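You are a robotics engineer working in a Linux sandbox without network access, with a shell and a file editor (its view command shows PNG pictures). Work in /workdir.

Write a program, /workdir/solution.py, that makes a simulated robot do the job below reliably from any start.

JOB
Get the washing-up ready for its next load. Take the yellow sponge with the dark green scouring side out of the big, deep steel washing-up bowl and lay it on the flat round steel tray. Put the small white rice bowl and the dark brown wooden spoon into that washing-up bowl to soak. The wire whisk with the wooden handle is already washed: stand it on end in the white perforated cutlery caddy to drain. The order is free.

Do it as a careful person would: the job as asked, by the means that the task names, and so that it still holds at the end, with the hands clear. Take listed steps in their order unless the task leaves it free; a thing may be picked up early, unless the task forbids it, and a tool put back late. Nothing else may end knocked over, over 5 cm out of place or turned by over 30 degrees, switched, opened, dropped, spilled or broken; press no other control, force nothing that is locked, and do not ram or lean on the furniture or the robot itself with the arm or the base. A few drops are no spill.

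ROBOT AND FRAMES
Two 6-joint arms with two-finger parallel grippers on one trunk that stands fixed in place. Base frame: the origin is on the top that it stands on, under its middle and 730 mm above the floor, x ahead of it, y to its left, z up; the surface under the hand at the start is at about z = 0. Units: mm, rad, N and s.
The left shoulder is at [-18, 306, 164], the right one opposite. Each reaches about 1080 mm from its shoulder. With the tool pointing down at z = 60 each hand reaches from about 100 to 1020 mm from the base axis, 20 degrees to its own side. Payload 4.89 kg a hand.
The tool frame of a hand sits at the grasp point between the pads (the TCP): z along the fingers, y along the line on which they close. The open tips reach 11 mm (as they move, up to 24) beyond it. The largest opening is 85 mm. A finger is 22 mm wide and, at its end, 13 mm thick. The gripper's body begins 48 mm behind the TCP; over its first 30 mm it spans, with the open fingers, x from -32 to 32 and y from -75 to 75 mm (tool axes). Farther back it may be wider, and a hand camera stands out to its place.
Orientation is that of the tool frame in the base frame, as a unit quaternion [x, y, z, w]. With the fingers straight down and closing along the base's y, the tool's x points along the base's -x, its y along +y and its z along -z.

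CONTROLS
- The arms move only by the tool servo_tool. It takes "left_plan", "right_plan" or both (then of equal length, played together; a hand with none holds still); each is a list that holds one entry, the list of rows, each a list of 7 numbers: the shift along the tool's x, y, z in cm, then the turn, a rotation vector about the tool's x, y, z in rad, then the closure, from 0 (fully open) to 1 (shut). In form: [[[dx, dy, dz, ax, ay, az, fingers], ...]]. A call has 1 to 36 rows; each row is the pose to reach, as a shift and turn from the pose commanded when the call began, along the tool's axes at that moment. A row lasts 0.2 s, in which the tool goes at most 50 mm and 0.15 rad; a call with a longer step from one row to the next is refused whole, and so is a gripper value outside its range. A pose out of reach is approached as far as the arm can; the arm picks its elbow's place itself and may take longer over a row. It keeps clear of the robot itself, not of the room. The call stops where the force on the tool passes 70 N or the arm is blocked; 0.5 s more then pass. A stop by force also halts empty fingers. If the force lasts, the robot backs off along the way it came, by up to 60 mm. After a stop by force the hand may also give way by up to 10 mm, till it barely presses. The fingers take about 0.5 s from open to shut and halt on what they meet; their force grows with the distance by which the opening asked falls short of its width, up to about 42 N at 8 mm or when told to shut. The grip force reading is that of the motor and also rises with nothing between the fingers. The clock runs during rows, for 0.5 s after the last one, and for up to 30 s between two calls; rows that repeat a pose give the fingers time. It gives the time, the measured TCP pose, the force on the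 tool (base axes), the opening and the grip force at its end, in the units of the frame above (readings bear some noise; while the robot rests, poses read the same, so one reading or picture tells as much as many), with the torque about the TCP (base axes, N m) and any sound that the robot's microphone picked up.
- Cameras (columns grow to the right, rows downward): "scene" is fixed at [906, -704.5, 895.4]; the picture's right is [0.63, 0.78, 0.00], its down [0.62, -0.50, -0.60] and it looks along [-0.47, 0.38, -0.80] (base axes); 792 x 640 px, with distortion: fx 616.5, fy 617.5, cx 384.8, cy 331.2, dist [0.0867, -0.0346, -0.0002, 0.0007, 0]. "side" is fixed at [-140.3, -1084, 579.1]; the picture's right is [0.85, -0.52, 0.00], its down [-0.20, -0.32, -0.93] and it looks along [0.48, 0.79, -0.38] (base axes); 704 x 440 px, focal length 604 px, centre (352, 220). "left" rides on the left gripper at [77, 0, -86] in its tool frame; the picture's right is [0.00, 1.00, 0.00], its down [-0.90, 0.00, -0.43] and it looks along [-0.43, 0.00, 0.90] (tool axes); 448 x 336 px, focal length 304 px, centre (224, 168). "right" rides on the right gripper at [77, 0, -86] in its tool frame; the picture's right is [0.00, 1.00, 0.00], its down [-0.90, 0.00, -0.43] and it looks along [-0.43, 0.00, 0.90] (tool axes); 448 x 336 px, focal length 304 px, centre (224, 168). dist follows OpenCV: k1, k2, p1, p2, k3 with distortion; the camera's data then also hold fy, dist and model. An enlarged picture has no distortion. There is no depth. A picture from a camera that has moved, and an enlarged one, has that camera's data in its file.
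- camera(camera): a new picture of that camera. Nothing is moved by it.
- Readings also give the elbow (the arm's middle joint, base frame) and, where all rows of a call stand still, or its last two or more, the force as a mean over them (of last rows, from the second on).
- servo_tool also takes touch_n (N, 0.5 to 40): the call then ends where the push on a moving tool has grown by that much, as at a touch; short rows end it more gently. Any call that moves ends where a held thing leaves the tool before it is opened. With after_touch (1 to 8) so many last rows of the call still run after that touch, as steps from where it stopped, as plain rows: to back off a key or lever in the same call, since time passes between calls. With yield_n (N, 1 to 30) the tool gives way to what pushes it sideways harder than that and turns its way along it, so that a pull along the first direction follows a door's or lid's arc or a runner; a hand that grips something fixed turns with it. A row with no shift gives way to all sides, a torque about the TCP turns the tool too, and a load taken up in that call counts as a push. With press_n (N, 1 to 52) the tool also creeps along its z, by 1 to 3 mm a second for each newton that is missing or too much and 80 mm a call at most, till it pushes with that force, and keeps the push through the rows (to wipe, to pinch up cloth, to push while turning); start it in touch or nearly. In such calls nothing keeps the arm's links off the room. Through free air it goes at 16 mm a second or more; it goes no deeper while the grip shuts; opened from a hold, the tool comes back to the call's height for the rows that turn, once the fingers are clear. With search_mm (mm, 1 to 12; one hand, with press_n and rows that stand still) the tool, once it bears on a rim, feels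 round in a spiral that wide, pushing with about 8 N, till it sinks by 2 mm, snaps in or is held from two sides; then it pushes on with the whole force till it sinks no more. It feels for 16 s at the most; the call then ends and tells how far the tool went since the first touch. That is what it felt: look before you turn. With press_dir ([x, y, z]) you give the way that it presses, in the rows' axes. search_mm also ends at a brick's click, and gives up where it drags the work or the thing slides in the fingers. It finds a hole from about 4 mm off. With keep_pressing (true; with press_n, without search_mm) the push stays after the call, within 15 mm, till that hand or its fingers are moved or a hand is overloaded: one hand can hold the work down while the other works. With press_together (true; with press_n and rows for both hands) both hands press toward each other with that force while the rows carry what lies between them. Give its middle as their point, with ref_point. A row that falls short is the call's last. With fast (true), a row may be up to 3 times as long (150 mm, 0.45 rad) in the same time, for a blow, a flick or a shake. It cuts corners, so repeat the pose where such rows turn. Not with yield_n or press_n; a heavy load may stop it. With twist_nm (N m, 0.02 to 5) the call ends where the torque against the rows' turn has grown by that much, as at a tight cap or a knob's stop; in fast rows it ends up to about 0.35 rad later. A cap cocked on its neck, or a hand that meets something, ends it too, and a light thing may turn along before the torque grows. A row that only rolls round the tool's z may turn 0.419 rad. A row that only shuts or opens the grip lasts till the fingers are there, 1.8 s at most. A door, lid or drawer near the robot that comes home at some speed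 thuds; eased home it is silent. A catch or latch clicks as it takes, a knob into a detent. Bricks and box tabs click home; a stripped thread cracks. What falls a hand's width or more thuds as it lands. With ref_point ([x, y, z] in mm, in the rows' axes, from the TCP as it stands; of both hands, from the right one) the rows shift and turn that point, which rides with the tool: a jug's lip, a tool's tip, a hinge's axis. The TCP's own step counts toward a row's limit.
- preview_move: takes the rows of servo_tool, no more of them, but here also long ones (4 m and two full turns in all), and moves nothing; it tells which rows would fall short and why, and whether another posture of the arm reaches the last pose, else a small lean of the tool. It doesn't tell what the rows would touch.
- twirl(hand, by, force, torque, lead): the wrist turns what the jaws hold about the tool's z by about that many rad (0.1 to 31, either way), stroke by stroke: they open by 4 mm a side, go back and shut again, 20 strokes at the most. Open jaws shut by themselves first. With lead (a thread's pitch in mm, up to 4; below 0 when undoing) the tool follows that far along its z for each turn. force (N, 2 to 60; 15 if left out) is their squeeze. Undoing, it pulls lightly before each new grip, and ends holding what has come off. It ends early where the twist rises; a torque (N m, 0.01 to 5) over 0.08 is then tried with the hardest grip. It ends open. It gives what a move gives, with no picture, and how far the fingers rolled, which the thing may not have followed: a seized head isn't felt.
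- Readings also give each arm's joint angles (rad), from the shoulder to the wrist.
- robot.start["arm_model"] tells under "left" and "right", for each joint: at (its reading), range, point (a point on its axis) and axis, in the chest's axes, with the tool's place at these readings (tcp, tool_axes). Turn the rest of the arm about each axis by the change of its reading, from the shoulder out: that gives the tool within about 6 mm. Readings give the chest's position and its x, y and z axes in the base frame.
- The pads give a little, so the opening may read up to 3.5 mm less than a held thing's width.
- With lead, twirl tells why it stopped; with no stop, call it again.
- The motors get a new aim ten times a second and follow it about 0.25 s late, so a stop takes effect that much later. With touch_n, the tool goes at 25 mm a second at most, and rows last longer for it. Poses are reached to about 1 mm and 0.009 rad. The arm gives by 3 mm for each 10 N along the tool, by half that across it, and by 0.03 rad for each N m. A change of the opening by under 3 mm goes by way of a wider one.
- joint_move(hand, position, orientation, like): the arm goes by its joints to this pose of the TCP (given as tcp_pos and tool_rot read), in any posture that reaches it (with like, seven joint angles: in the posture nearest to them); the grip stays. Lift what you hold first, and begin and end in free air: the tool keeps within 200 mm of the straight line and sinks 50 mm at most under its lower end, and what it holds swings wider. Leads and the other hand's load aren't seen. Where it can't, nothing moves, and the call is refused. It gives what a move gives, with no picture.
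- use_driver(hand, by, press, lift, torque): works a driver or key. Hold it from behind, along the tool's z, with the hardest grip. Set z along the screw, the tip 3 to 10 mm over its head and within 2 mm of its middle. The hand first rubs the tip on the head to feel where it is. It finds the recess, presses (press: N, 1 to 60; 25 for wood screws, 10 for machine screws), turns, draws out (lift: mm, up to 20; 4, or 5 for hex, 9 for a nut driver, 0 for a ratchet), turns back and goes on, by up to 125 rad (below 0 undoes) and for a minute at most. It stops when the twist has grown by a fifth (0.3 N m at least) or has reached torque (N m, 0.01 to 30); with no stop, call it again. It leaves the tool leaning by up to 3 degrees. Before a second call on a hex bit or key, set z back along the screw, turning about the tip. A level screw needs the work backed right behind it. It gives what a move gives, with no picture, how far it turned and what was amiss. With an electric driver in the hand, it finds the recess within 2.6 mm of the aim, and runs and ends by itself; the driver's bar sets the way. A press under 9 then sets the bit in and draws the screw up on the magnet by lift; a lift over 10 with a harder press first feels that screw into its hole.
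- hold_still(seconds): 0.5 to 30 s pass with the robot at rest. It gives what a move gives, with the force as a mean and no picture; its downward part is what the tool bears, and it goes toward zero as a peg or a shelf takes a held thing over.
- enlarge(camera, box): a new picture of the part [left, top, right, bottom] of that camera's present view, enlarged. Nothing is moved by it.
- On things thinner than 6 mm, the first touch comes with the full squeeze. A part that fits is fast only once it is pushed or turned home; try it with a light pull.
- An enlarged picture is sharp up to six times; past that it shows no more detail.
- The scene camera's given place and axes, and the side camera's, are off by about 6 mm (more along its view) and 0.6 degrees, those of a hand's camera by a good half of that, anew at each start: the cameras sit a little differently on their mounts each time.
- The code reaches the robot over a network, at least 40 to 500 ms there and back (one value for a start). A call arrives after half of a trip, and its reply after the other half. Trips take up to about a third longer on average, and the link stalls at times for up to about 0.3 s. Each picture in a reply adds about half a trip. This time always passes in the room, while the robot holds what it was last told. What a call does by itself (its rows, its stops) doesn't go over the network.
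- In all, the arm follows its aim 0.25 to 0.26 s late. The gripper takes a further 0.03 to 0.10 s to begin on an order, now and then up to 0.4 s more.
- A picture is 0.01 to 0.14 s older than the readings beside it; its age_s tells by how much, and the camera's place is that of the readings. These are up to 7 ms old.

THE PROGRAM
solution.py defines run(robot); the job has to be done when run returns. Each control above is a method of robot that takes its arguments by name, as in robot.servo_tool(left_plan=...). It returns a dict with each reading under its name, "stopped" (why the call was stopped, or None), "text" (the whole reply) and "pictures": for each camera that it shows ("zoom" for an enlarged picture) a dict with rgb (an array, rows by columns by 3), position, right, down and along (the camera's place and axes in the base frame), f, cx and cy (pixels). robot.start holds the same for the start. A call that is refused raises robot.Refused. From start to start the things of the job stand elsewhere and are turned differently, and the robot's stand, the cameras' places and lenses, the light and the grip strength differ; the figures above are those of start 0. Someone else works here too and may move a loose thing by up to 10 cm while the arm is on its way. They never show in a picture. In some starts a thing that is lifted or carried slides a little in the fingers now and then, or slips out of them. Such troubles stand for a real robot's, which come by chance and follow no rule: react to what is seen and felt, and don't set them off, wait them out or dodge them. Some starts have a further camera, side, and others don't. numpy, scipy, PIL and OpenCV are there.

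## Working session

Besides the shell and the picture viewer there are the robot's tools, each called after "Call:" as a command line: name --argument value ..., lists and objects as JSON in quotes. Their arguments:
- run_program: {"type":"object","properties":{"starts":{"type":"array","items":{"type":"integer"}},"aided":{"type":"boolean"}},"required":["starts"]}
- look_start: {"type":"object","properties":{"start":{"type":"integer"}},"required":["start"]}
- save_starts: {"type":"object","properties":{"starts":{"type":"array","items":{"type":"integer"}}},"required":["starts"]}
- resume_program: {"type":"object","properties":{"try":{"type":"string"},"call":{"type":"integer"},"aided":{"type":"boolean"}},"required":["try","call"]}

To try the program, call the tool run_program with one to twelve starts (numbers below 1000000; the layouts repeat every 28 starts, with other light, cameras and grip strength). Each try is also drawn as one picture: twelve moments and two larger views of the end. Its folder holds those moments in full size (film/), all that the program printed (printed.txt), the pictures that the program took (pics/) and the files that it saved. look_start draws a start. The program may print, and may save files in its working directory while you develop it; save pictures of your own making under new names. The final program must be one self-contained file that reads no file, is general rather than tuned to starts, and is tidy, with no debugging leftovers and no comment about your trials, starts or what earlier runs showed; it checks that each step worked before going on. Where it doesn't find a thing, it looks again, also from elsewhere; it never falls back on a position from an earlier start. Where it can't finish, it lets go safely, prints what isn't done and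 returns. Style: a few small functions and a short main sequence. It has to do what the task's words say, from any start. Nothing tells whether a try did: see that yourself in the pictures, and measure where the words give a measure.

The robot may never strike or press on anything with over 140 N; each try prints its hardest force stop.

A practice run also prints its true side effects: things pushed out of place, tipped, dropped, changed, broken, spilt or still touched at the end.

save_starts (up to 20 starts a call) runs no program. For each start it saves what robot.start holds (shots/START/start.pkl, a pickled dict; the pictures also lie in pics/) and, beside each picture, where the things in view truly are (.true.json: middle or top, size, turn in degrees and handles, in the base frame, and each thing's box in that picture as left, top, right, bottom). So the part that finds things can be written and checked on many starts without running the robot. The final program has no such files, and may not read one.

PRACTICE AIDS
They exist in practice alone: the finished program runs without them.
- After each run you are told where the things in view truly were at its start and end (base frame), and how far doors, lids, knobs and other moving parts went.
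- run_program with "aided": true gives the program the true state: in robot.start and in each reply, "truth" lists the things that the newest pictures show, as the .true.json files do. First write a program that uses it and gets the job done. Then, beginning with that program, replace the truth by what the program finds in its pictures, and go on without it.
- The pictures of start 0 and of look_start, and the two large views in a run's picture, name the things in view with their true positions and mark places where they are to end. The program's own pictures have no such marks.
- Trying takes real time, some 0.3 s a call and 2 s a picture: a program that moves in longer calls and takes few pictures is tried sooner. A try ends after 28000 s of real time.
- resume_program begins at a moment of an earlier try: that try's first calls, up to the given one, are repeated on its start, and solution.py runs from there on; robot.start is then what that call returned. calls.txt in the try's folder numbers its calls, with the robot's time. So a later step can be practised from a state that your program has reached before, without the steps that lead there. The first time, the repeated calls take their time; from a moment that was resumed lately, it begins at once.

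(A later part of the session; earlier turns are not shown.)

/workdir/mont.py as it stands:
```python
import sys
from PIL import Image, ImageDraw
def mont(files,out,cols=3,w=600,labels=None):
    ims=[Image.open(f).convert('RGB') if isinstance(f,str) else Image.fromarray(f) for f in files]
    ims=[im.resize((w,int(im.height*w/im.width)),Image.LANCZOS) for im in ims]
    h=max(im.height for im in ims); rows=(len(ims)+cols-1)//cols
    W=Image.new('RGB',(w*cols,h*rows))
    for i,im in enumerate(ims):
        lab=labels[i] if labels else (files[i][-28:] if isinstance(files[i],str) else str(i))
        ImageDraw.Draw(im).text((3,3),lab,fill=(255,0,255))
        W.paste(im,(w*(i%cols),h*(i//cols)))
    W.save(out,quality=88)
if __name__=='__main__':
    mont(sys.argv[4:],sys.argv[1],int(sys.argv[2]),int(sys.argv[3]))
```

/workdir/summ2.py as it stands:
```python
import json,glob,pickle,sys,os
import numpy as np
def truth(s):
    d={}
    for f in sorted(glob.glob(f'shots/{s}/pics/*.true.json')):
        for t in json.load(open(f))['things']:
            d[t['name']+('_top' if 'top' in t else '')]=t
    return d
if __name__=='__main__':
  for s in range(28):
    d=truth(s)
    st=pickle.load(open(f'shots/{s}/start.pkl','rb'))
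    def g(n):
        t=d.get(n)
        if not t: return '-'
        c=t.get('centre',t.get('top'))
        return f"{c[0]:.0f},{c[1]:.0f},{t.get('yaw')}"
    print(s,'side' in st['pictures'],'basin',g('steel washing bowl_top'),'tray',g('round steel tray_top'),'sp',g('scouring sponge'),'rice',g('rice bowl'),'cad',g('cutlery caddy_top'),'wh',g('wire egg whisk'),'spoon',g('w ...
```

```bash
cd /workdir && cat src/c_plan.py src/e_hand.py src/shim_truth.py src/shim_phys.py plantest.py
```

```text
# ---------------------------------------------------------------- how to take a thing and where to put it

FLOOR = 3.0
CARRY_HEIGHT = 170.0
HALF_THICKNESS = {'spoon': 3.0, 'whisk': 8.5}


def stick_grasps(name, places, pitches, rolls, gap):
    """Pinches across a lying spoon or whisk, with the fingertips just above what it lies on."""
    for along, pitch, roll, spin in product(places, pitches, rolls, (0, 180)):
        tool = shift(z=along) @ turn(Z, roll) @ turn(Y, pitch) @ frame(np.zeros(3), Z, -X) @ turn(Z, spin)
        tool = tool @ shift(z=6 - tip_reach(gap))
        lowest = placed(tool, hand_balls(gap)[:12, :3])[:, 0].min() - 6.5
        yield shift(x=1 - HALF_THICKNESS[name] - lowest) @ tool, gap, places[along] + pitches[pitch] + abs(roll)


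def grasps_of(name, pose):
    """Grasps as (tool pose in the thing's axes, opening, cost)."""
    if name == 'spoon':
        places = {115: 0, 95: 2, 135: 2, 75: 8, 55: 16, 35: 26}
        return stick_grasps(name, places, {0: 0, -12: 6, 12: 6, -24: 16, 24: 16, -36: 32, 36: 32}, (0,), 28)
    if name == 'whisk':
        return stick_grasps(name, {35: 0, 22: 3, 50: 3, 68: 10}, {35: 0, 45: 4, 25: 5, 15: 14, 0: 30, -15: 36}, (0,), 36)
    if name == 'bowl':
        return ((turn(Z, angle) @ shift(61, 0, 47) @ turn(Y, lean) @ frame(np.zeros(3), Y, -Z) @ turn(Z, spin)
                 @ shift(z=-12), 36, abs(lean - 16))
                for angle, lean, spin in product(range(0, 360, 15), (16, 8, 26), (0, 180)))
    flat = abs(pose[2, 1]) > 0.7
    top, gap = (frame((0, 0, 0), X, -Y * np.sign(pose[2, 1])), 85) if flat else (frame((0, 0, 28), X, -Z), 60)
    return ((shift(x=along) @ top @ turn(Z, spin) @ turn(Y, pitch), gap, abs(along) / 2 + abs(pitch) / 2)
            for along, pitch, spin in product((0, -15, 15, -30, 30), (0, -15, 15), (0, 180)))


def resting_places(name, things):
    """Places as (pose of the thing as it is let go, cost)."""
    centre = shift(*things[DESTINATION[name]][:2, 3], FLOOR)
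    for yaw in range(0, 360, 15):
        there = centre @ turn(Z, yaw)
        if name == 'spoon':
            for side, (aside, lifted, cost) in product((-1, 1), ((30, 0, 0), (15, 0, 10), (0, 0, 20), (48, 14, 25))):
                yield there @ frame((-100, side * aside, 3 + lifted), Z, X), cost
        elif name == 'bowl':
            for aside, bearing in product((32, 18), range(0, 360, 45)):
                yield there @ turn(Z, bearing) @ shift(x=aside) @ turn(Z, -bearing), 0
        elif name == 'whisk':
            yield there @ shift(z=178) @ turn(Y, 180), 0
        elif abs(things[name][2, 1]) > 0.7:
            yield there @ shift(z=16) @ turn(X, 90 * np.sign(things[name][2, 1])), 0
        else:
            for lean, side in product((55,), (-1, 1)):
                yield there @ shift(y=35 * side) @ turn(X, side * lean) @ shift(y=16 * side, z=36), 55 - lean


def raised(tool, load=None):
    """The pose above this one at which the fingers and their load pass over everything."""
    points = hand_balls(30)[:12, :3] if load is None else np.vstack([hand_balls(30)[:12, :3], load])
    lowest = placed(tool, points)[..., 2].min(axis=-1)
    high = tool.copy()
    high[..., 2, 3] += np.maximum(CARRY_HEIGHT - lowest, 20)
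    return high


def between(a, b, count):
    """For stacks of poses that differ only in place: count poses from each a to its b."""
    return np.moveaxis(np.linspace(a, b, count), 0, -3)


def load_of(name, grasp):
    return placed(np.linalg.inv(grasp), SHAPES[name][::len(SHAPES[name]) // 150 * 2 + 1])


def squeeze_cost(free):
    """What it costs to pass things this closely."""
    return np.where(free < 2, np.inf, 0.25 * np.maximum(16 - free, 0) ** 2)


def best_place(name, grasp, gap, places, room, start):
    """The cheapest place for the thing in this grasp, as (cost, tool pose)."""
    tools = np.array([pose for pose, _ in places]) @ grasp
    load = load_of(name, grasp)
    costs = np.array([cost for _, cost in places]) + squeeze_cost(room.clearance(tools, gap, load))
    costs += 3 * np.nan_to_num(np.abs(joints_of(tools) - joints_of(start))[:, 3:].sum(axis=1))
    few = np.argsort(costs)[:16]
    away = tools[few] @ shift(z=-RETREAT[name])
    free = np.min([room.clearance(between(tools[few], raised(tools[few], load), 8), gap, load).min(axis=1),
                   room.clearance(between(away, raised(away), 5), gap).min(axis=1)], axis=0)
    costs = costs[few] + 0.5 * squeeze_cost(free)
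    return costs.min(), tools[few[np.argmin(costs)]]


def choose_grasp(name, things, places):
    """The cheapest grasp from which the thing can also be put down, as (grasp, opening); None if there is none."""
    room = Room(things, without=name)
    options = []
    for grasp, gap, cost in grasps_of(name, things[name]):
        tool = things[name] @ grasp
        free = room.clearance(between(tool, raised(tool, load_of(name, grasp)), 9), gap).min()
        options.append((cost + squeeze_cost(free), grasp, gap))
    best, choice = np.inf, None
    for cost, grasp, gap in sorted(options, key=lambda option: option[0])[:12]:
        if cost >= (best - 8 if choice else best):
            break
        total = cost + best_place(name, grasp, gap, places, room, things[name] @ grasp)[0]
        if total < best:
            best, choice = total, (grasp, gap)
    return choice


DESTINATION = {'sponge': 'tray', 'spoon': 'basin', 'bowl': 'basin', 'whisk': 'caddy'}
RETREAT = {'sponge': 50, 'spoon': 0, 'bowl': 0, 'whisk': 45}


# ---------------------------------------------------------------- moving the hand

class Hand:
    """One arm, with its latest readings."""

    def __init__(self, robot, side):
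        self.robot, self.side, self.state, self.opening = robot, side, robot.start, 85.0

    def read(self, name):
        return self.state[f'{self.side}_{name}']

    @property
    def pose(self):
        pose = shift(*self.read('tcp_pos'))
        pose[:3, :3] = Rotation.from_quat(self.read('tool_rot')).as_matrix()
        return pose

    def play(self, steps, **stops):
        """One call: poses in the tool's own axes. Returns why it stopped early, or None."""
        steps = np.asarray(steps)
        rows = np.column_stack([steps[:, :3, 3] / 10, Rotation.from_matrix(steps[:, :3, :3]).as_rotvec(),
                                np.full(len(steps), 1 - self.opening / 85)])
        self.state = self.robot.servo_tool(**{f'{self.side}_plan': [rows.tolist()]}, **stops)
        return self.state['stopped']

    def follow(self, poses):
        """Go through the poses in free air."""
        for part in np.array_split(poses, len(poses) // 24 + 1):
            stopped = self.play(np.linalg.inv(self.pose) @ np.concatenate([part, part[-1:]]))
            if stopped or np.linalg.norm(self.pose[:3, 3] - part[-1, :3, 3]) > 12:
                raise Retry(f'the arm did not arrive ({stopped})')

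    def go(self, goal, step=30.0):
        self.follow(straight(self.pose, goal, step))

    def feel(self, goal, force, step=5.0):
        """Go gently toward the goal. Returns whether something was touched on the way."""
        poses = straight(self.pose, goal, step)
        for part in np.array_split(poses, len(poses) // 36 + 1):
            if self.play(np.linalg.inv(self.pose) @ part, touch_n=force):
                return True
        return False

    def nudge(self, move):
        """A small shift (base axes) from the pose last commanded."""
        self.play([shift(*self.pose[:3, :3].T @ move)] * 2)

    def set_opening(self, opening):
        self.opening = opening
        self.play([np.eye(4)] * 3)

def truth_things(tr):
    d={t['name']+('_top' if 'top' in t else ''):t for t in tr}; t={}
    def c(n): return np.array(d[n].get('centre',d[n].get('top')),float)
    if 'steel washing bowl_top' in d: t['basin']=shift(*(c('steel washing bowl_top')[:2]+[0,20]))
    if 'round steel tray_top' in d: t['tray']=shift(*c('round steel tray_top')[:2])
    if 'cutlery caddy_top' in d: t['caddy']=shift(*c('cutlery caddy_top')[:2])@turn(Z,d['cutlery caddy_top']['yaw'])
    if 'rice bowl' in d: t['bowl']=shift(*c('rice bowl')[:2],c('rice bowl')[2]-31)
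    for k,n,L,z in (('spoon','wooden eating spoon',200,3),('whisk','wire egg whisk',178,8.5)):
        if n in d:
            a=np.radians(d[n]['yaw']);u=np.array([np.cos(a),np.sin(a),0])
            t[k]=frame(np.r_[c(n)[:2],z+max(0,c(n)[2]-z-1)]-u*L/2,Z,u)
    if 'scouring sponge' in d: t['sponge']=shift(*c('scouring sponge')[:2],40)
    return t,d
NAMES={'sponge':'scouring sponge','spoon':'wooden eating spoon','bowl':'rice bowl','whisk':'wire egg whisk'}

import os,sys,re
START=int(re.search(r'start(\d+)',os.getcwd()).group(1)) if 'start' in os.getcwd() else 0
LOG=open('log.txt','w',buffering=1)
def log(*a): print(*a,file=LOG)
_play=Hand.play
def _logged(self,steps,**k):
    r=_play(self,steps,**k); log('  ',self.state['time'],len(steps),k or '',self.read('tcp_pos'),'F',self.read('contact_force'),'gap',self.read('finger_gap'),self.read('gripper_force'),(r or '')[:70],[l for l in self.state['text'].split('\n') if 'sound' in l or 'heard' in l] or ''); return r
Hand.play=_logged

def truth_things(tr):
    d={t['name']+('_top' if 'top' in t else ''):t for t in tr}; t={}
    def c(n): return np.array(d[n].get('centre',d[n].get('top')),float)
    if 'steel washing bowl_top' in d: t['basin']=shift(*(c('steel washing bowl_top')[:2]+[0,20]))
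    if 'round steel tray_top' in d: t['tray']=shift(*c('round steel tray_top')[:2])
    if 'cutlery caddy_top' in d: t['caddy']=shift(*c('cutlery caddy_top')[:2])@turn(Z,d['cutlery caddy_top']['yaw'])
    if 'rice bowl' in d: t['bowl']=shift(*c('rice bowl')[:2],c('rice bowl')[2]-31)
    for k,n,L,z in (('spoon','wooden eating spoon',200,3),('whisk','wire egg whisk',178,8.5)):
        if n in d:
            a=np.radians(d[n]['yaw']);u=np.array([np.cos(a),np.sin(a),0])
            t[k]=frame(np.r_[c(n)[:2],z+max(0,c(n)[2]-z-1)]-u*L/2,Z,u)
    if 'scouring sponge' in d: t['sponge']=shift(*c('scouring sponge')[:2],40)
    return t,d
NAMES={'sponge':'scouring sponge','spoon':'wooden eating spoon','bowl':'rice bowl','whisk':'wire egg whisk'}
def run(robot):
    play=Hand.play
    def logged(self,steps,**k):
        r=play(self,steps,**k); print('  ',self.state['time'],len(steps),k,self.read('tcp_pos'),'F',self.read('contact_force'),'gap',self.read('finger_gap'),self.read('gripper_force'),r,[l for l in self.state['text'].split('\n') if 'sound' in l or 'heard' in l]); return r
    Hand.play=logged
    left,hand=Hand(robot,'left'),Hand(robot,'right')
    left.go(frame((420,330,450),-X,-Z),40)
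    things,_=truth_things(robot.start['truth'])
    def look(name,cams=('right',)):
        for cam in cams:
            tr=robot.camera(camera=cam)['truth']
            t,d=truth_things(tr); print('TRUTH',cam,{k:v for k,v in d.get(NAMES[name],{}).items() if k!='box'})
        return t
    for name in ('sponge','spoon','bowl','whisk'):
        print('=====',name)
        places=list(resting_places(name,things)); grasp,gap=choose_grasp(name,things,places)
        room=Room(things,name); tool=things[name]@grasp; load=load_of(name,grasp)
        hand.opening=gap
        hand.follow(route(Room(things),hand.pose,raised(tool),gap))
        hand.go(shift(z=60)@tool); look(name)
        if name in HALF_THICKNESS:
            hand.feel(shift(z=6)@tool,4); hand.feel(shift(z=-6)@tool,3,1.2)
        else: hand.feel(tool,4)
        print('planned',tool[:3,3])
        hand.set_opening(12 if name=='sponge' else 0)
        hand.go(raised(tool,load),20); look(name)
        _,place=best_place(name,grasp,gap,places,room,tool)
        hand.follow(route(room,hand.pose,raised(place,load),gap,load)); look(name)
        hand.go(shift(z=25)@place,20)
        hand.feel(shift(z=-6)@place,2.5,2); print('planned',place[:3,3]); look(name,('right','scene'))
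        hand.set_opening(55 if name=='sponge' else min(gap,hand.read('finger_gap')+20)); look(name)
        away=hand.pose@shift(z=-RETREAT[name])
        hand.go(away,10); hand.go(raised(away),20); look(name,('right','scene'))
        things[name]=place@np.linalg.inv(grasp)
    robot.hold_still(seconds=2); look(name,('right','scene'))
import sys,time,numpy as np
from dev import truth
exec(''.join(open(f'/workdir/src/{f}.py').read() for f in ('a_geom','b_arm','c_plan')))
def things_of(d):
    t={}
    def c(n): return np.array(d[n].get('centre',d[n].get('top')),float)
    t['basin']=shift(*(c('steel washing bowl_top')[:2]+[0,20]))
    t['tray']=shift(*c('round steel tray_top')[:2])
    if 'cutlery caddy_top' in d: t['caddy']=shift(*c('cutlery caddy_top')[:2])@turn(Z,d['cutlery caddy_top']['yaw'])
    else: t['caddy']=shift(*c('cutlery caddy')[:2])@turn(Z,d['cutlery caddy']['yaw'])@shift(-5)
    t['bowl']=shift(*c('rice bowl')[:2])
    for k,n,L,z in (('spoon','wooden eating spoon',200,3),('whisk','wire egg whisk',178,8.5)):
        a=np.radians(d[n]['yaw']);u=np.array([np.cos(a),np.sin(a),0])
        t[k]=frame(np.r_[c(n)[:2],z]-u*L/2,Z,u)
    t['sponge']=shift(*c('scouring sponge')[:2],40)
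    return t
def desc(T):
    z=T[:3,2]; return f"p={T[:3,3].round().astype(int)} tilt={np.degrees(np.arccos(-z[2])):.0f}"
def test(t,verbose=True):
    out=[]
    for name in ('sponge','spoon','bowl','whisk'):
        t0=time.time(); places=list(resting_places(name,t)); ch=choose_grasp(name,t,places)
        if not ch: out.append(name+' NONE'); continue
        g,gap=ch; room=Room(t,name); tool=t[name]@g; load=load_of(name,g)
        c,pl=best_place(name,g,gap,places,room,tool)
        f=room.clearance(between(tool,raised(tool,load),9),gap).min()
        try: r=len(route(room,raised(tool,load),raised(pl,load),gap,load))
        except Retry: r='NOROUTE'
        out.append(f"{name} t{np.degrees(np.arccos(-tool[2,2])):.0f} f{f:.0f} | t{np.degrees(np.arccos(-pl[2,2])):.0f} f{room.clearance(pl,gap,load):.0f} r{r} {time.time()-t0:.0f}s")
        t[name]=pl@np.linalg.inv(g)
        if name=='sponge': t[name]=shift(*t['tray'][:2,3],19)@turn(X,90)
    return out
if __name__=='__main__':
    for s in range(28):
        print(s,' ; '.join(test(things_of(truth(s)))),flush=True)
```

View /workdir/start0/pics/000_scene.png

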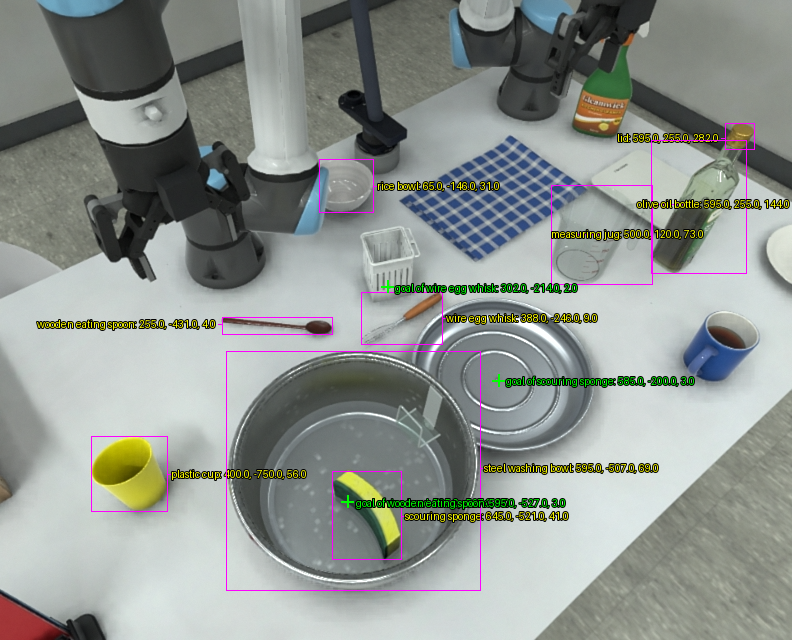

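```bash
cd /workdir && nproc && free -g && python3 -c "import sklearn" ; python3 -c "import torch"; python3 -c "import cv2,scipy,numpy;print(cv2.__version__,scipy.__version__,numpy.__version__)"; python3 summ2.py | head -40; ls runs/007_start1 runs/007_start1/pics; cat shots/3/pics/000_scene.true.json | head -c 1500
```

```text
2
               total        used        free      shared  buff/cache   available
Mem:               3           0           3           0           0           3
Swap:              0           0           0
4.12.0 1.16.1 2.3.5
0 True basin 595,-527,-90.0 tray 585,-200,-90.0 sp 645,-521,None rice 65,-146,-167.0 cad 302,-214,67.0 wh 388,-246,-90.0 spoon 255,-431,45.0 cam [ 906. -704.  895.] 616.5 [60.0, -420.0, 0.0]
1 True basin 595,-427,-90.0 tray 585,-100,-90.0 sp 645,-421,None rice 130,-232,-177.0 cad 326,-461,69.0 wh 380,-129,90.0 spoon 253,-43,-132.0 cam [1113.  -31. 1238.] 870.6 [60.0, -420.0, 0.0]
2 True basin 595,-427,-90.0 tray 585,-100,-90.0 sp 645,-421,None rice 100,-242,-72.0 cad 365,-339,77.0 wh 366,-67,95.0 spoon 300,-130,-90.0 cam [1198.   45. 1150.] 870.6 [60.0, -420.0, 0.0]
3 True basin 545,-477,-90.0 tray 672,-106,87.0 sp 595,-471,None rice 52,-181,-123.0 cad 304,-473,135.0 wh 420,-79,76.0 spoon 242,-255,121.0 cam [1176.  -45. 1194.] 870.6 [60.0, -420.0, 0.0]
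4 True basin 595,-477,-90.0 tray 605,-99,-1.0 sp 645,-471,None rice 76,-248,82.0 cad 294,-438,123.0 wh 358,-190,-82.0 spoon 199,-315,92.0 cam [ 880.  608. 1062.] 870.6 [60.0, -420.0, 0.0]
5 True basin 595,-427,-90.0 tray 585,-100,-90.0 sp 645,-421,None rice 40,-192,89.0 cad 291,-355,-179.0 wh 404,-67,88.0 spoon 244,-141,112.0 cam [1122. -242.  747.] 755.2 [60.0, -420.0, 0.0]
6 True basin 595,-527,-90.0 tray 585,-200,-90.0 sp 645,-521,None rice 132,-210,57.0 cad 248,-518,-9.0 wh 388,-246,-90.0 spoon 300,-230,-90.0 cam [1409. -190.  960.] 870.6 [60.0, -420.0, 0.0]
7 True basin 595,-427,-90.0 tray 585,-100,-90.0 sp 645,-421,None rice 19,-241,88.0 cad 256,-389,45.0 wh 163,-89,-90.0 spoon 322,-226,148.0 cam [1067. -106.  778.] 737.8 [60.0, -420.0, 0.0]
8 True basin 595,-427,-90.0 tray 712,-62,84.0 sp 645,-421,None rice 130,-239,119.0 cad 343,-236,-111.0 wh 476,-42,-117.0 spoon 349,-57,-89.0 cam [1109.  121.  697.] 650.1 [60.0, -420.0, 0.0]
9 True basin 595,-427,-90.0 tray 585,-100,-90.0 sp 645,-421,None rice 144,-167,-39.0 cad 288,-349,105.0 wh 289,24,179.0 spoon 300,-130,-90.0 cam [1055.   62.  790.] 735.3 [60.0, -420.0, 0.0]
10 True basin 595,-427,-90.0 tray 585,-100,-90.0 sp 645,-421,None rice 227,-324,-178.0 cad 308,-476,111.0 wh 395,-368,-85.0 spoon 300,-130,-90.0 cam [870.  78. 854.] 692.4 [60.0, -420.0, 0.0]
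11 True basin 545,-477,-90.0 tray 535,-150,-90.0 sp 595,-471,None rice 72,-158,-113.0 cad 299,-445,11.0 wh 298,-187,-91.0 spoon 250,-180,-90.0 cam [1005. -136.  816.] 792.4 [60.0, -420.0, 0.0]
12 True basin 595,-427,-90.0 tray 585,-100,-90.0 sp 645,-421,None rice -24,-172,45.0 cad 335,-294,178.0 wh 403,-67,-85.0 spoon 300,-130,-90.0 cam [   92. -1330.   977.] 870.6 [60.0, -420.0, 0.0]
13 True basin 595,-427,-90.0 tray 585,-100,-90.0 sp 645,-421,None rice 159,-172,96.0 cad 287,-493,87.0 wh 353,-60,47.0 spoon 140,-290,-179.0 cam [1031.  541. 1001.] 870.6 [60.0, -420.0, 0.0]
14 True basin 595,-527,-90.0 tray 685,-160,5.0 sp 645,-521,None rice 98,-183,18.0 cad - wh 388,-246,-90.0 spoon 308,-341,96.0 cam [792. 364. 736.] 705.3 [60.0, -420.0, 0.0]
15 True basin 595,-477,-90.0 tray 585,-150,-90.0 sp 645,-471,None rice 159,-141,-121.0 cad 318,-353,-91.0 wh 388,-196,-90.0 spoon 313,-163,77.0 cam [1067.  354. 1026.] 870.6 [60.0, -420.0, 0.0]
16 True basin 595,-427,-90.0 tray 585,-100,-90.0 sp 645,-421,None rice 198,-47,-40.0 cad 234,-278,22.0 wh 388,-146,-90.0 spoon 335,-107,-98.0 cam [ 889. -215. 1001.] 725.6 [60.0, -420.0, 0.0]
17 True basin 595,-427,-90.0 tray 585,-100,-90.0 sp 645,-421,None rice 172,-101,-77.0 cad 248,-359,-111.0 wh 352,-35,132.0 spoon 112,-254,-5.0 cam [1018.  225.  693.] 724.5 [60.0, -420.0, 0.0]
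18 True basin 595,-427,-90.0 tray 585,-100,-90.0 sp 645,-421,None rice -11,-163,24.0 cad 308,-342,151.0 wh 370,-49,71.0 spoon 239,-235,-1.0 cam [910. 315. 710.] 764.0 [60.0, -420.0, 0.0]
19 True basin 595,-427,-90.0 tray 585,-100,-90.0 sp 645,-421,None rice 11,-211,-62.0 cad 282,-409,163.0 wh 356,-135,-83.0 spoon 297,-94,92.0 cam [894. 344. 751.] 753.7 [60.0, -420.0, 0.0]
20 True basin 595,-427,-90.0 tray 585,-100,-90.0 sp 645,-421,None rice 80,-211,-144.0 cad 216,-382,53.0 wh 291,-44,-78.0 spoon 225,-89,-91.0 cam [1094. -144.  790.] 802.5 [60.0, -420.0, 0.0]
21 True basin 595,-427,-90.0 tray 557,-66,-91.0 sp 645,-421,None rice 173,-192,-132.0 cad 291,-496,141.0 wh 184,-52,178.0 spoon 333,-225,-94.0 cam [ 914. -407.  954.] 798.5 [60.0, -420.0, 0.0]
22 True basin 595,-427,-90.0 tray 585,-100,-90.0 sp 645,-421,None rice -5,-169,127.0 cad 359,-324,122.0 wh 375,-120,-71.0 spoon 229,-296,-85.0 cam [1134.  -81.  704.] 768.0 [60.0, -420.0, 0.0]
23 True basin 595,-527,-90.0 tray 585,-200,-90.0 sp 645,-521,None rice 102,-134,99.0 cad - wh 386,-211,77.0 spoon 319,-176,-89.0 cam [1028.   24.  788.] 783.8 [60.0, -420.0, 0.0]
24 True basin 595,-527,-90.0 tray 585,-200,-90.0 sp 645,-521,None rice 71,-169,19.0 cad 309,-437,47.0 wh 357,-170,78.0 spoon 300,-230,-90.0 cam [ 894. -264. 1000.] 811.1 [60.0, -420.0, 0.0]
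25 True basin 595,-427,-90.0 tray 588,-51,-89.0 sp 645,-421,None rice 33,-213,-47.0 cad 217,-400,-23.0 wh 243,-140,90.0 spoon 305,-179,-94.0 cam [867. 447. 699.] 737.4 [60.0, -420.0, 0.0]
26 True basin 595,-427,-90.0 tray 607,-61,93.0 sp 645,-421,None rice 172,-222,118.0 cad - wh 373,-131,86.0 spoon 300,-130,-90.0 cam [ 865. -822.  744.] 617.2 [60.0, -420.0, 0.0]
27 True basin 595,-477,-90.0 tray 585,-150,-90.0 sp 645,-471,None rice 66,-169,118.0 cad 233,-388,104.0 wh 326,-262,-80.0 spoon 247,-180,-93.0 cam [1064. -103. 1296.] 870.6 [60.0, -420.0, 0.0]
runs/007_start1:
calls.txt
film
film.png
log.txt
pics
printed.txt
solution.py

runs/007_start1/pics:
000_left.json
000_left.png
000_right.json
000_right.png
000_scene.json
000_scene.png
000_side.json
000_side.png
008_right.json
008_right.png
010_right.json
010_right.png
014_right.json
014_right.png
016_right.json
016_right.png
018_right.json
018_right.png
021_right.json
021_right.png
023_right.json
023_right.png
{"time_s": 0.0, "things": [{"name": "scouring sponge", "centre": [595.0, -471.0, 41.0], "corners": [[653.0, -490.0, 48.0], [653.0, -466.0, 20.0], [537.0, -466.0, 61.0], [537.0, -491.0, 33.0]], "top_z": 77.0, "box": [208, 346, 259, 426]}, {"name": "round steel tray", "top": [672.0, -106.0, 3.0], "size": [170.0, 170.0], "yaw": 87.0}, {"name": "rice bowl", "centre": [52.0, -181.0, 31.0], "size": [136.0, 133.0, 61.0], "yaw": -123.0, "tilt": 0, "foot_top_z": [0.0, 61.0], "box": [467, 152, 542, 215]}, {"name": "steel washing bowl", "top": [545.0, -477.0, 3.0], "size": [170.0, 170.0], "yaw": -90.0}, {"name": "wooden eating spoon", "centre": [242.0, -255.0, 4.0], "size": [200.0, 29.0, 7.0], "yaw": 121.0, "tilt": 0, "foot_top_z": [0.0, 7.0], "box": [379, 252, 490, 282]}, {"name": "wire egg whisk", "centre": [420.0, -79.0, 9.0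], "size": [178.0, 21.0, 18.0], "yaw": 76.0, "tilt": 0, "foot_top_z": [0.0, 18.0], "box": [461, 346, 564, 404]}, {"name": "cutlery caddy", "top": [304.0, -473.0, 2.0], "size": [64.0, 64.0], "yaw": 135.0}, {"name": "plastic cup", "centre": [350.0, -700.0, 56.0], "size": [79.0, 63.0, 112.0], "yaw": -90.0, "tilt": 0, "foot_top_z": [0.0, 112.0], "box": [139, 198, 192, 267]}, {"name": "cutlery caddy", "centre": [301.0, -469.0, 54.0], "size": [92.0, 82.0, 107.0], "yaw": 134.0, "tilt": 0, "foot_top_z": [0.0, 107.0], "box": [270, 203, 338, 272]}, {"name": "steel washing bowl", "centre": [545.0, -457.0, 69.0], "size": [334.0, 333.0, 139.0], "yaw": -90.0, "tilt": 0, "foot_tTraceback (most recent call last):
  File "<string>", line 1, in <module>
    import sklearn
ModuleNotFoundError: No module named 'sklearn'
Traceback (most recent call last):
  File "<string>", line 1, in <module>
    import torch
ModuleNotFoundError: No module named 'torch'
```

```bash
cd /workdir && python3 mont.py /tmp/m.jpg 4 448 shots/{1,2,3,5,7,9,12,13,17,21,24,26}/pics/000_right.png && python3 mont.py /tmp/m2.jpg 4 448 shots/{1,2,3,5,7,9,12,13,17,21,24,26}/pics/000_scene.png
```

```text
(no output)
```

View /tmp/m2.jpg

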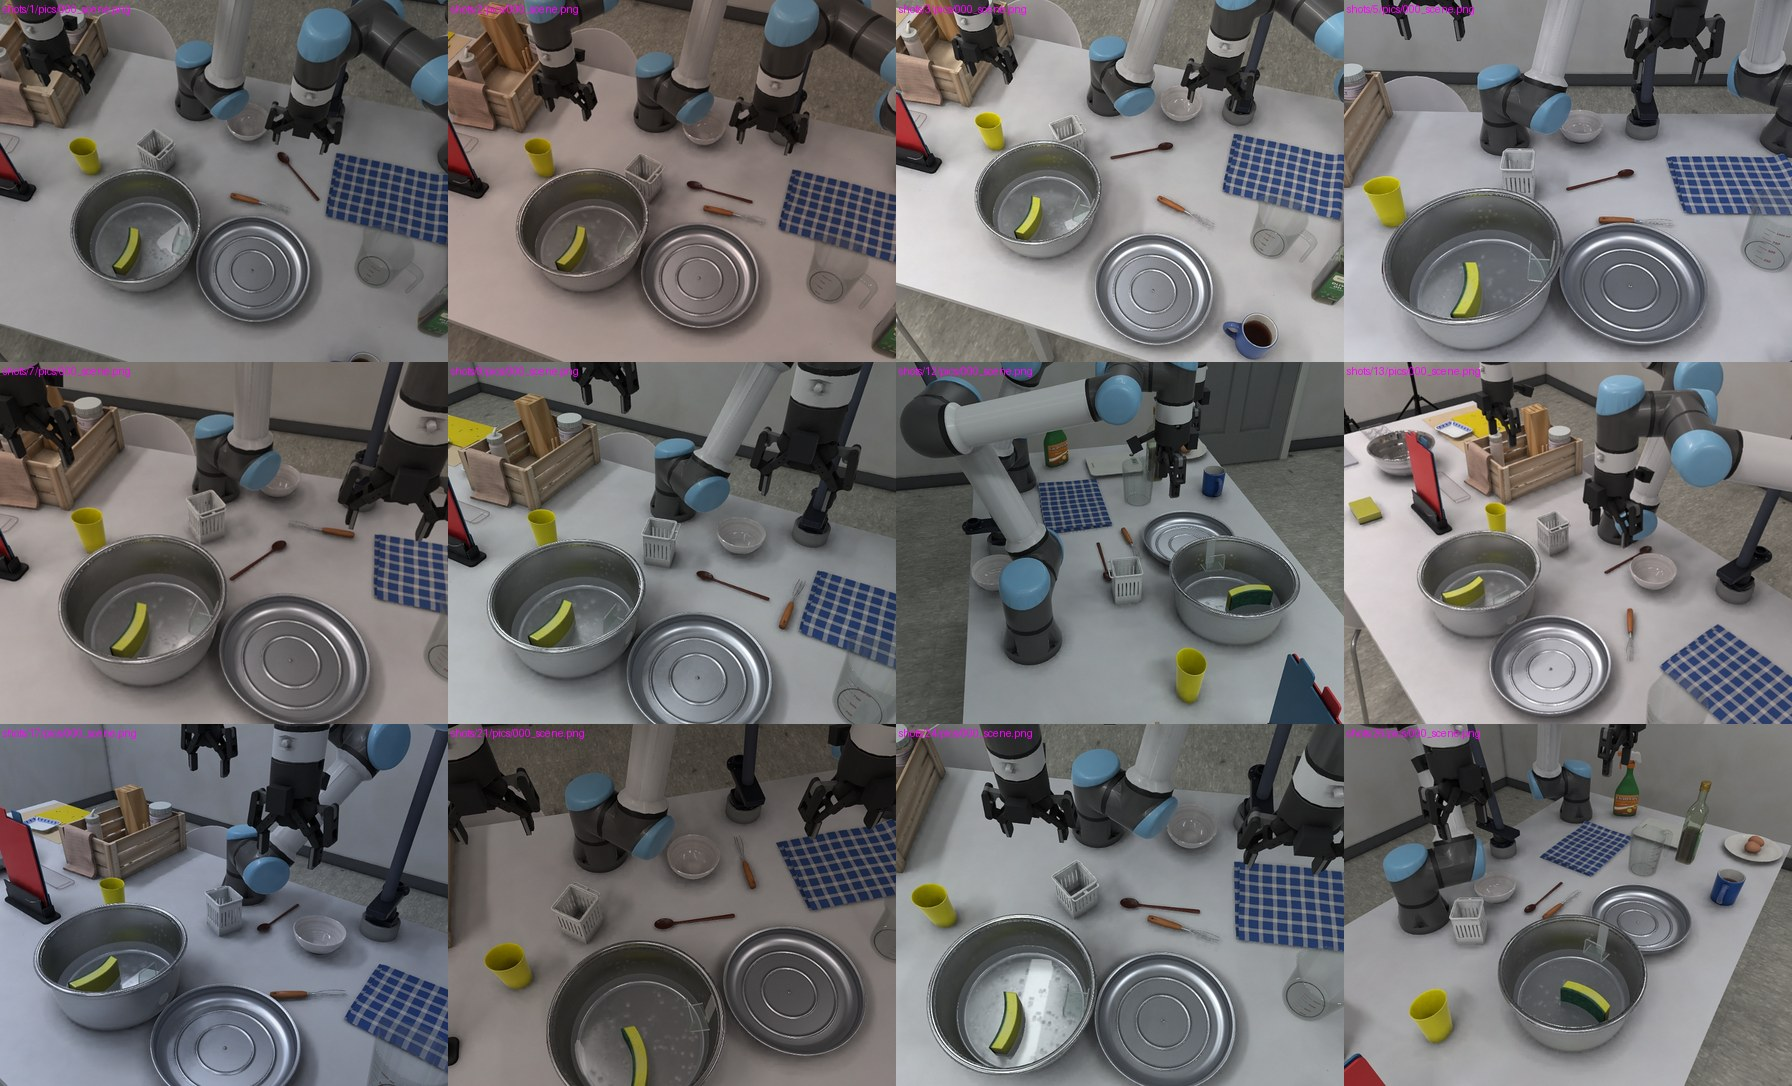

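View /tmp/m.jpg

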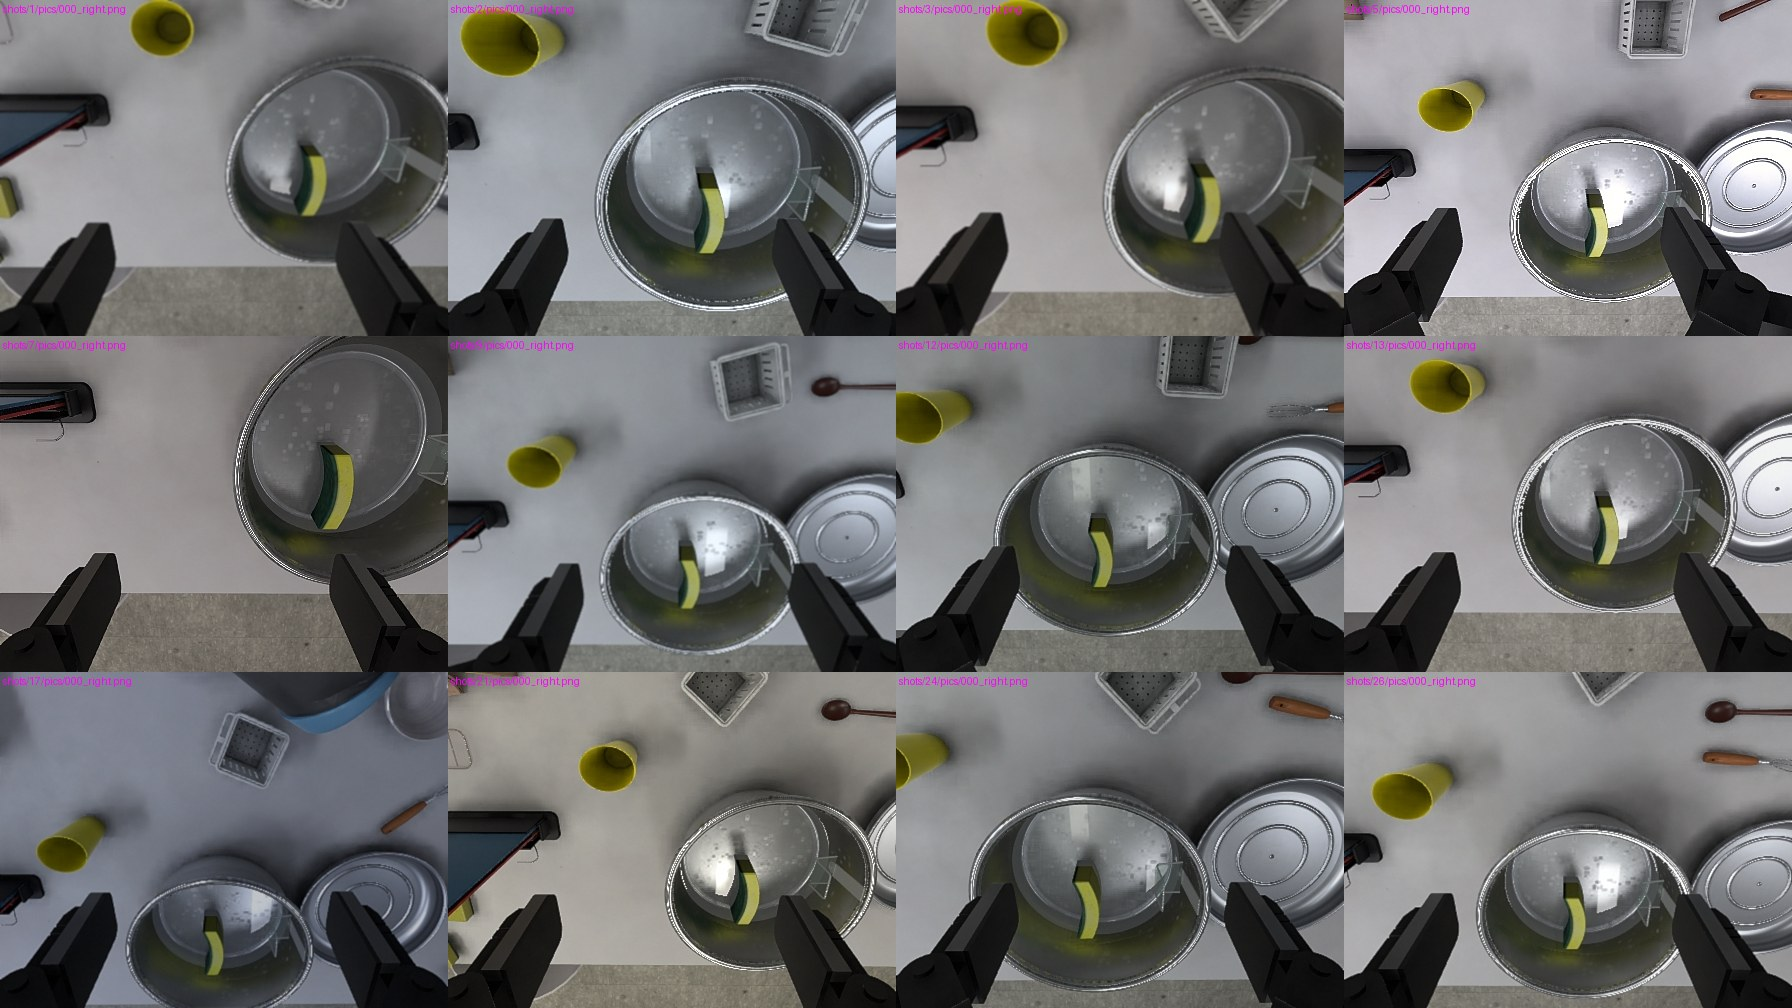

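```bash
cd /workdir && ls runs/003_start0/pics/*.png runs/004_start22/pics/*.png | xargs -n1 basename | tr '\n' ' '; cat runs/007_start1/pics/008_right.json; python3 mont.py /tmp/m3.jpg 4 448 runs/007_start1/pics/0{08,10,14,16,18,21,23}_right.png runs/006_start0/pics/0[3-9]*_right.png
```

```text
000_left.png 000_right.png 000_scene.png 000_side.png 003_right.png 005_zoom.png 006_zoom.png 008_zoom.png 009_zoom.png 012_zoom.png 013_zoom.png 014_side.png 015_zoom.png 017_zoom.png 018_side.png 019_scene.png 000_left.png 000_right.png 000_scene.png 000_side.png 006_zoom.png 010_zoom.png 013_zoom.png 018_zoom.png 022_zoom.png 025_zoom.png 041_zoom.png 042_zoom.png 043_zoom.png 044_zoom.png 045_zoom.png 046_zoom.png 050_right.png 051_zoom.png 056_right.png 057_zoom.png 062_right.png 063_zoom.png 068_right.png 069_zoom.png 074_right.png 075_zoom.png {"position": [568.8, -415.2, 323.8], "right": [0.0015, 1.0, 0.0009], "down": [0.9028, -0.0017, 0.4301], "along": [0.4301, 0.0001, -0.9028], "f": 303.5, "cx": 224.0, "cy": 168.0, "age_s": 0.103}
```

View /tmp/m3.jpg

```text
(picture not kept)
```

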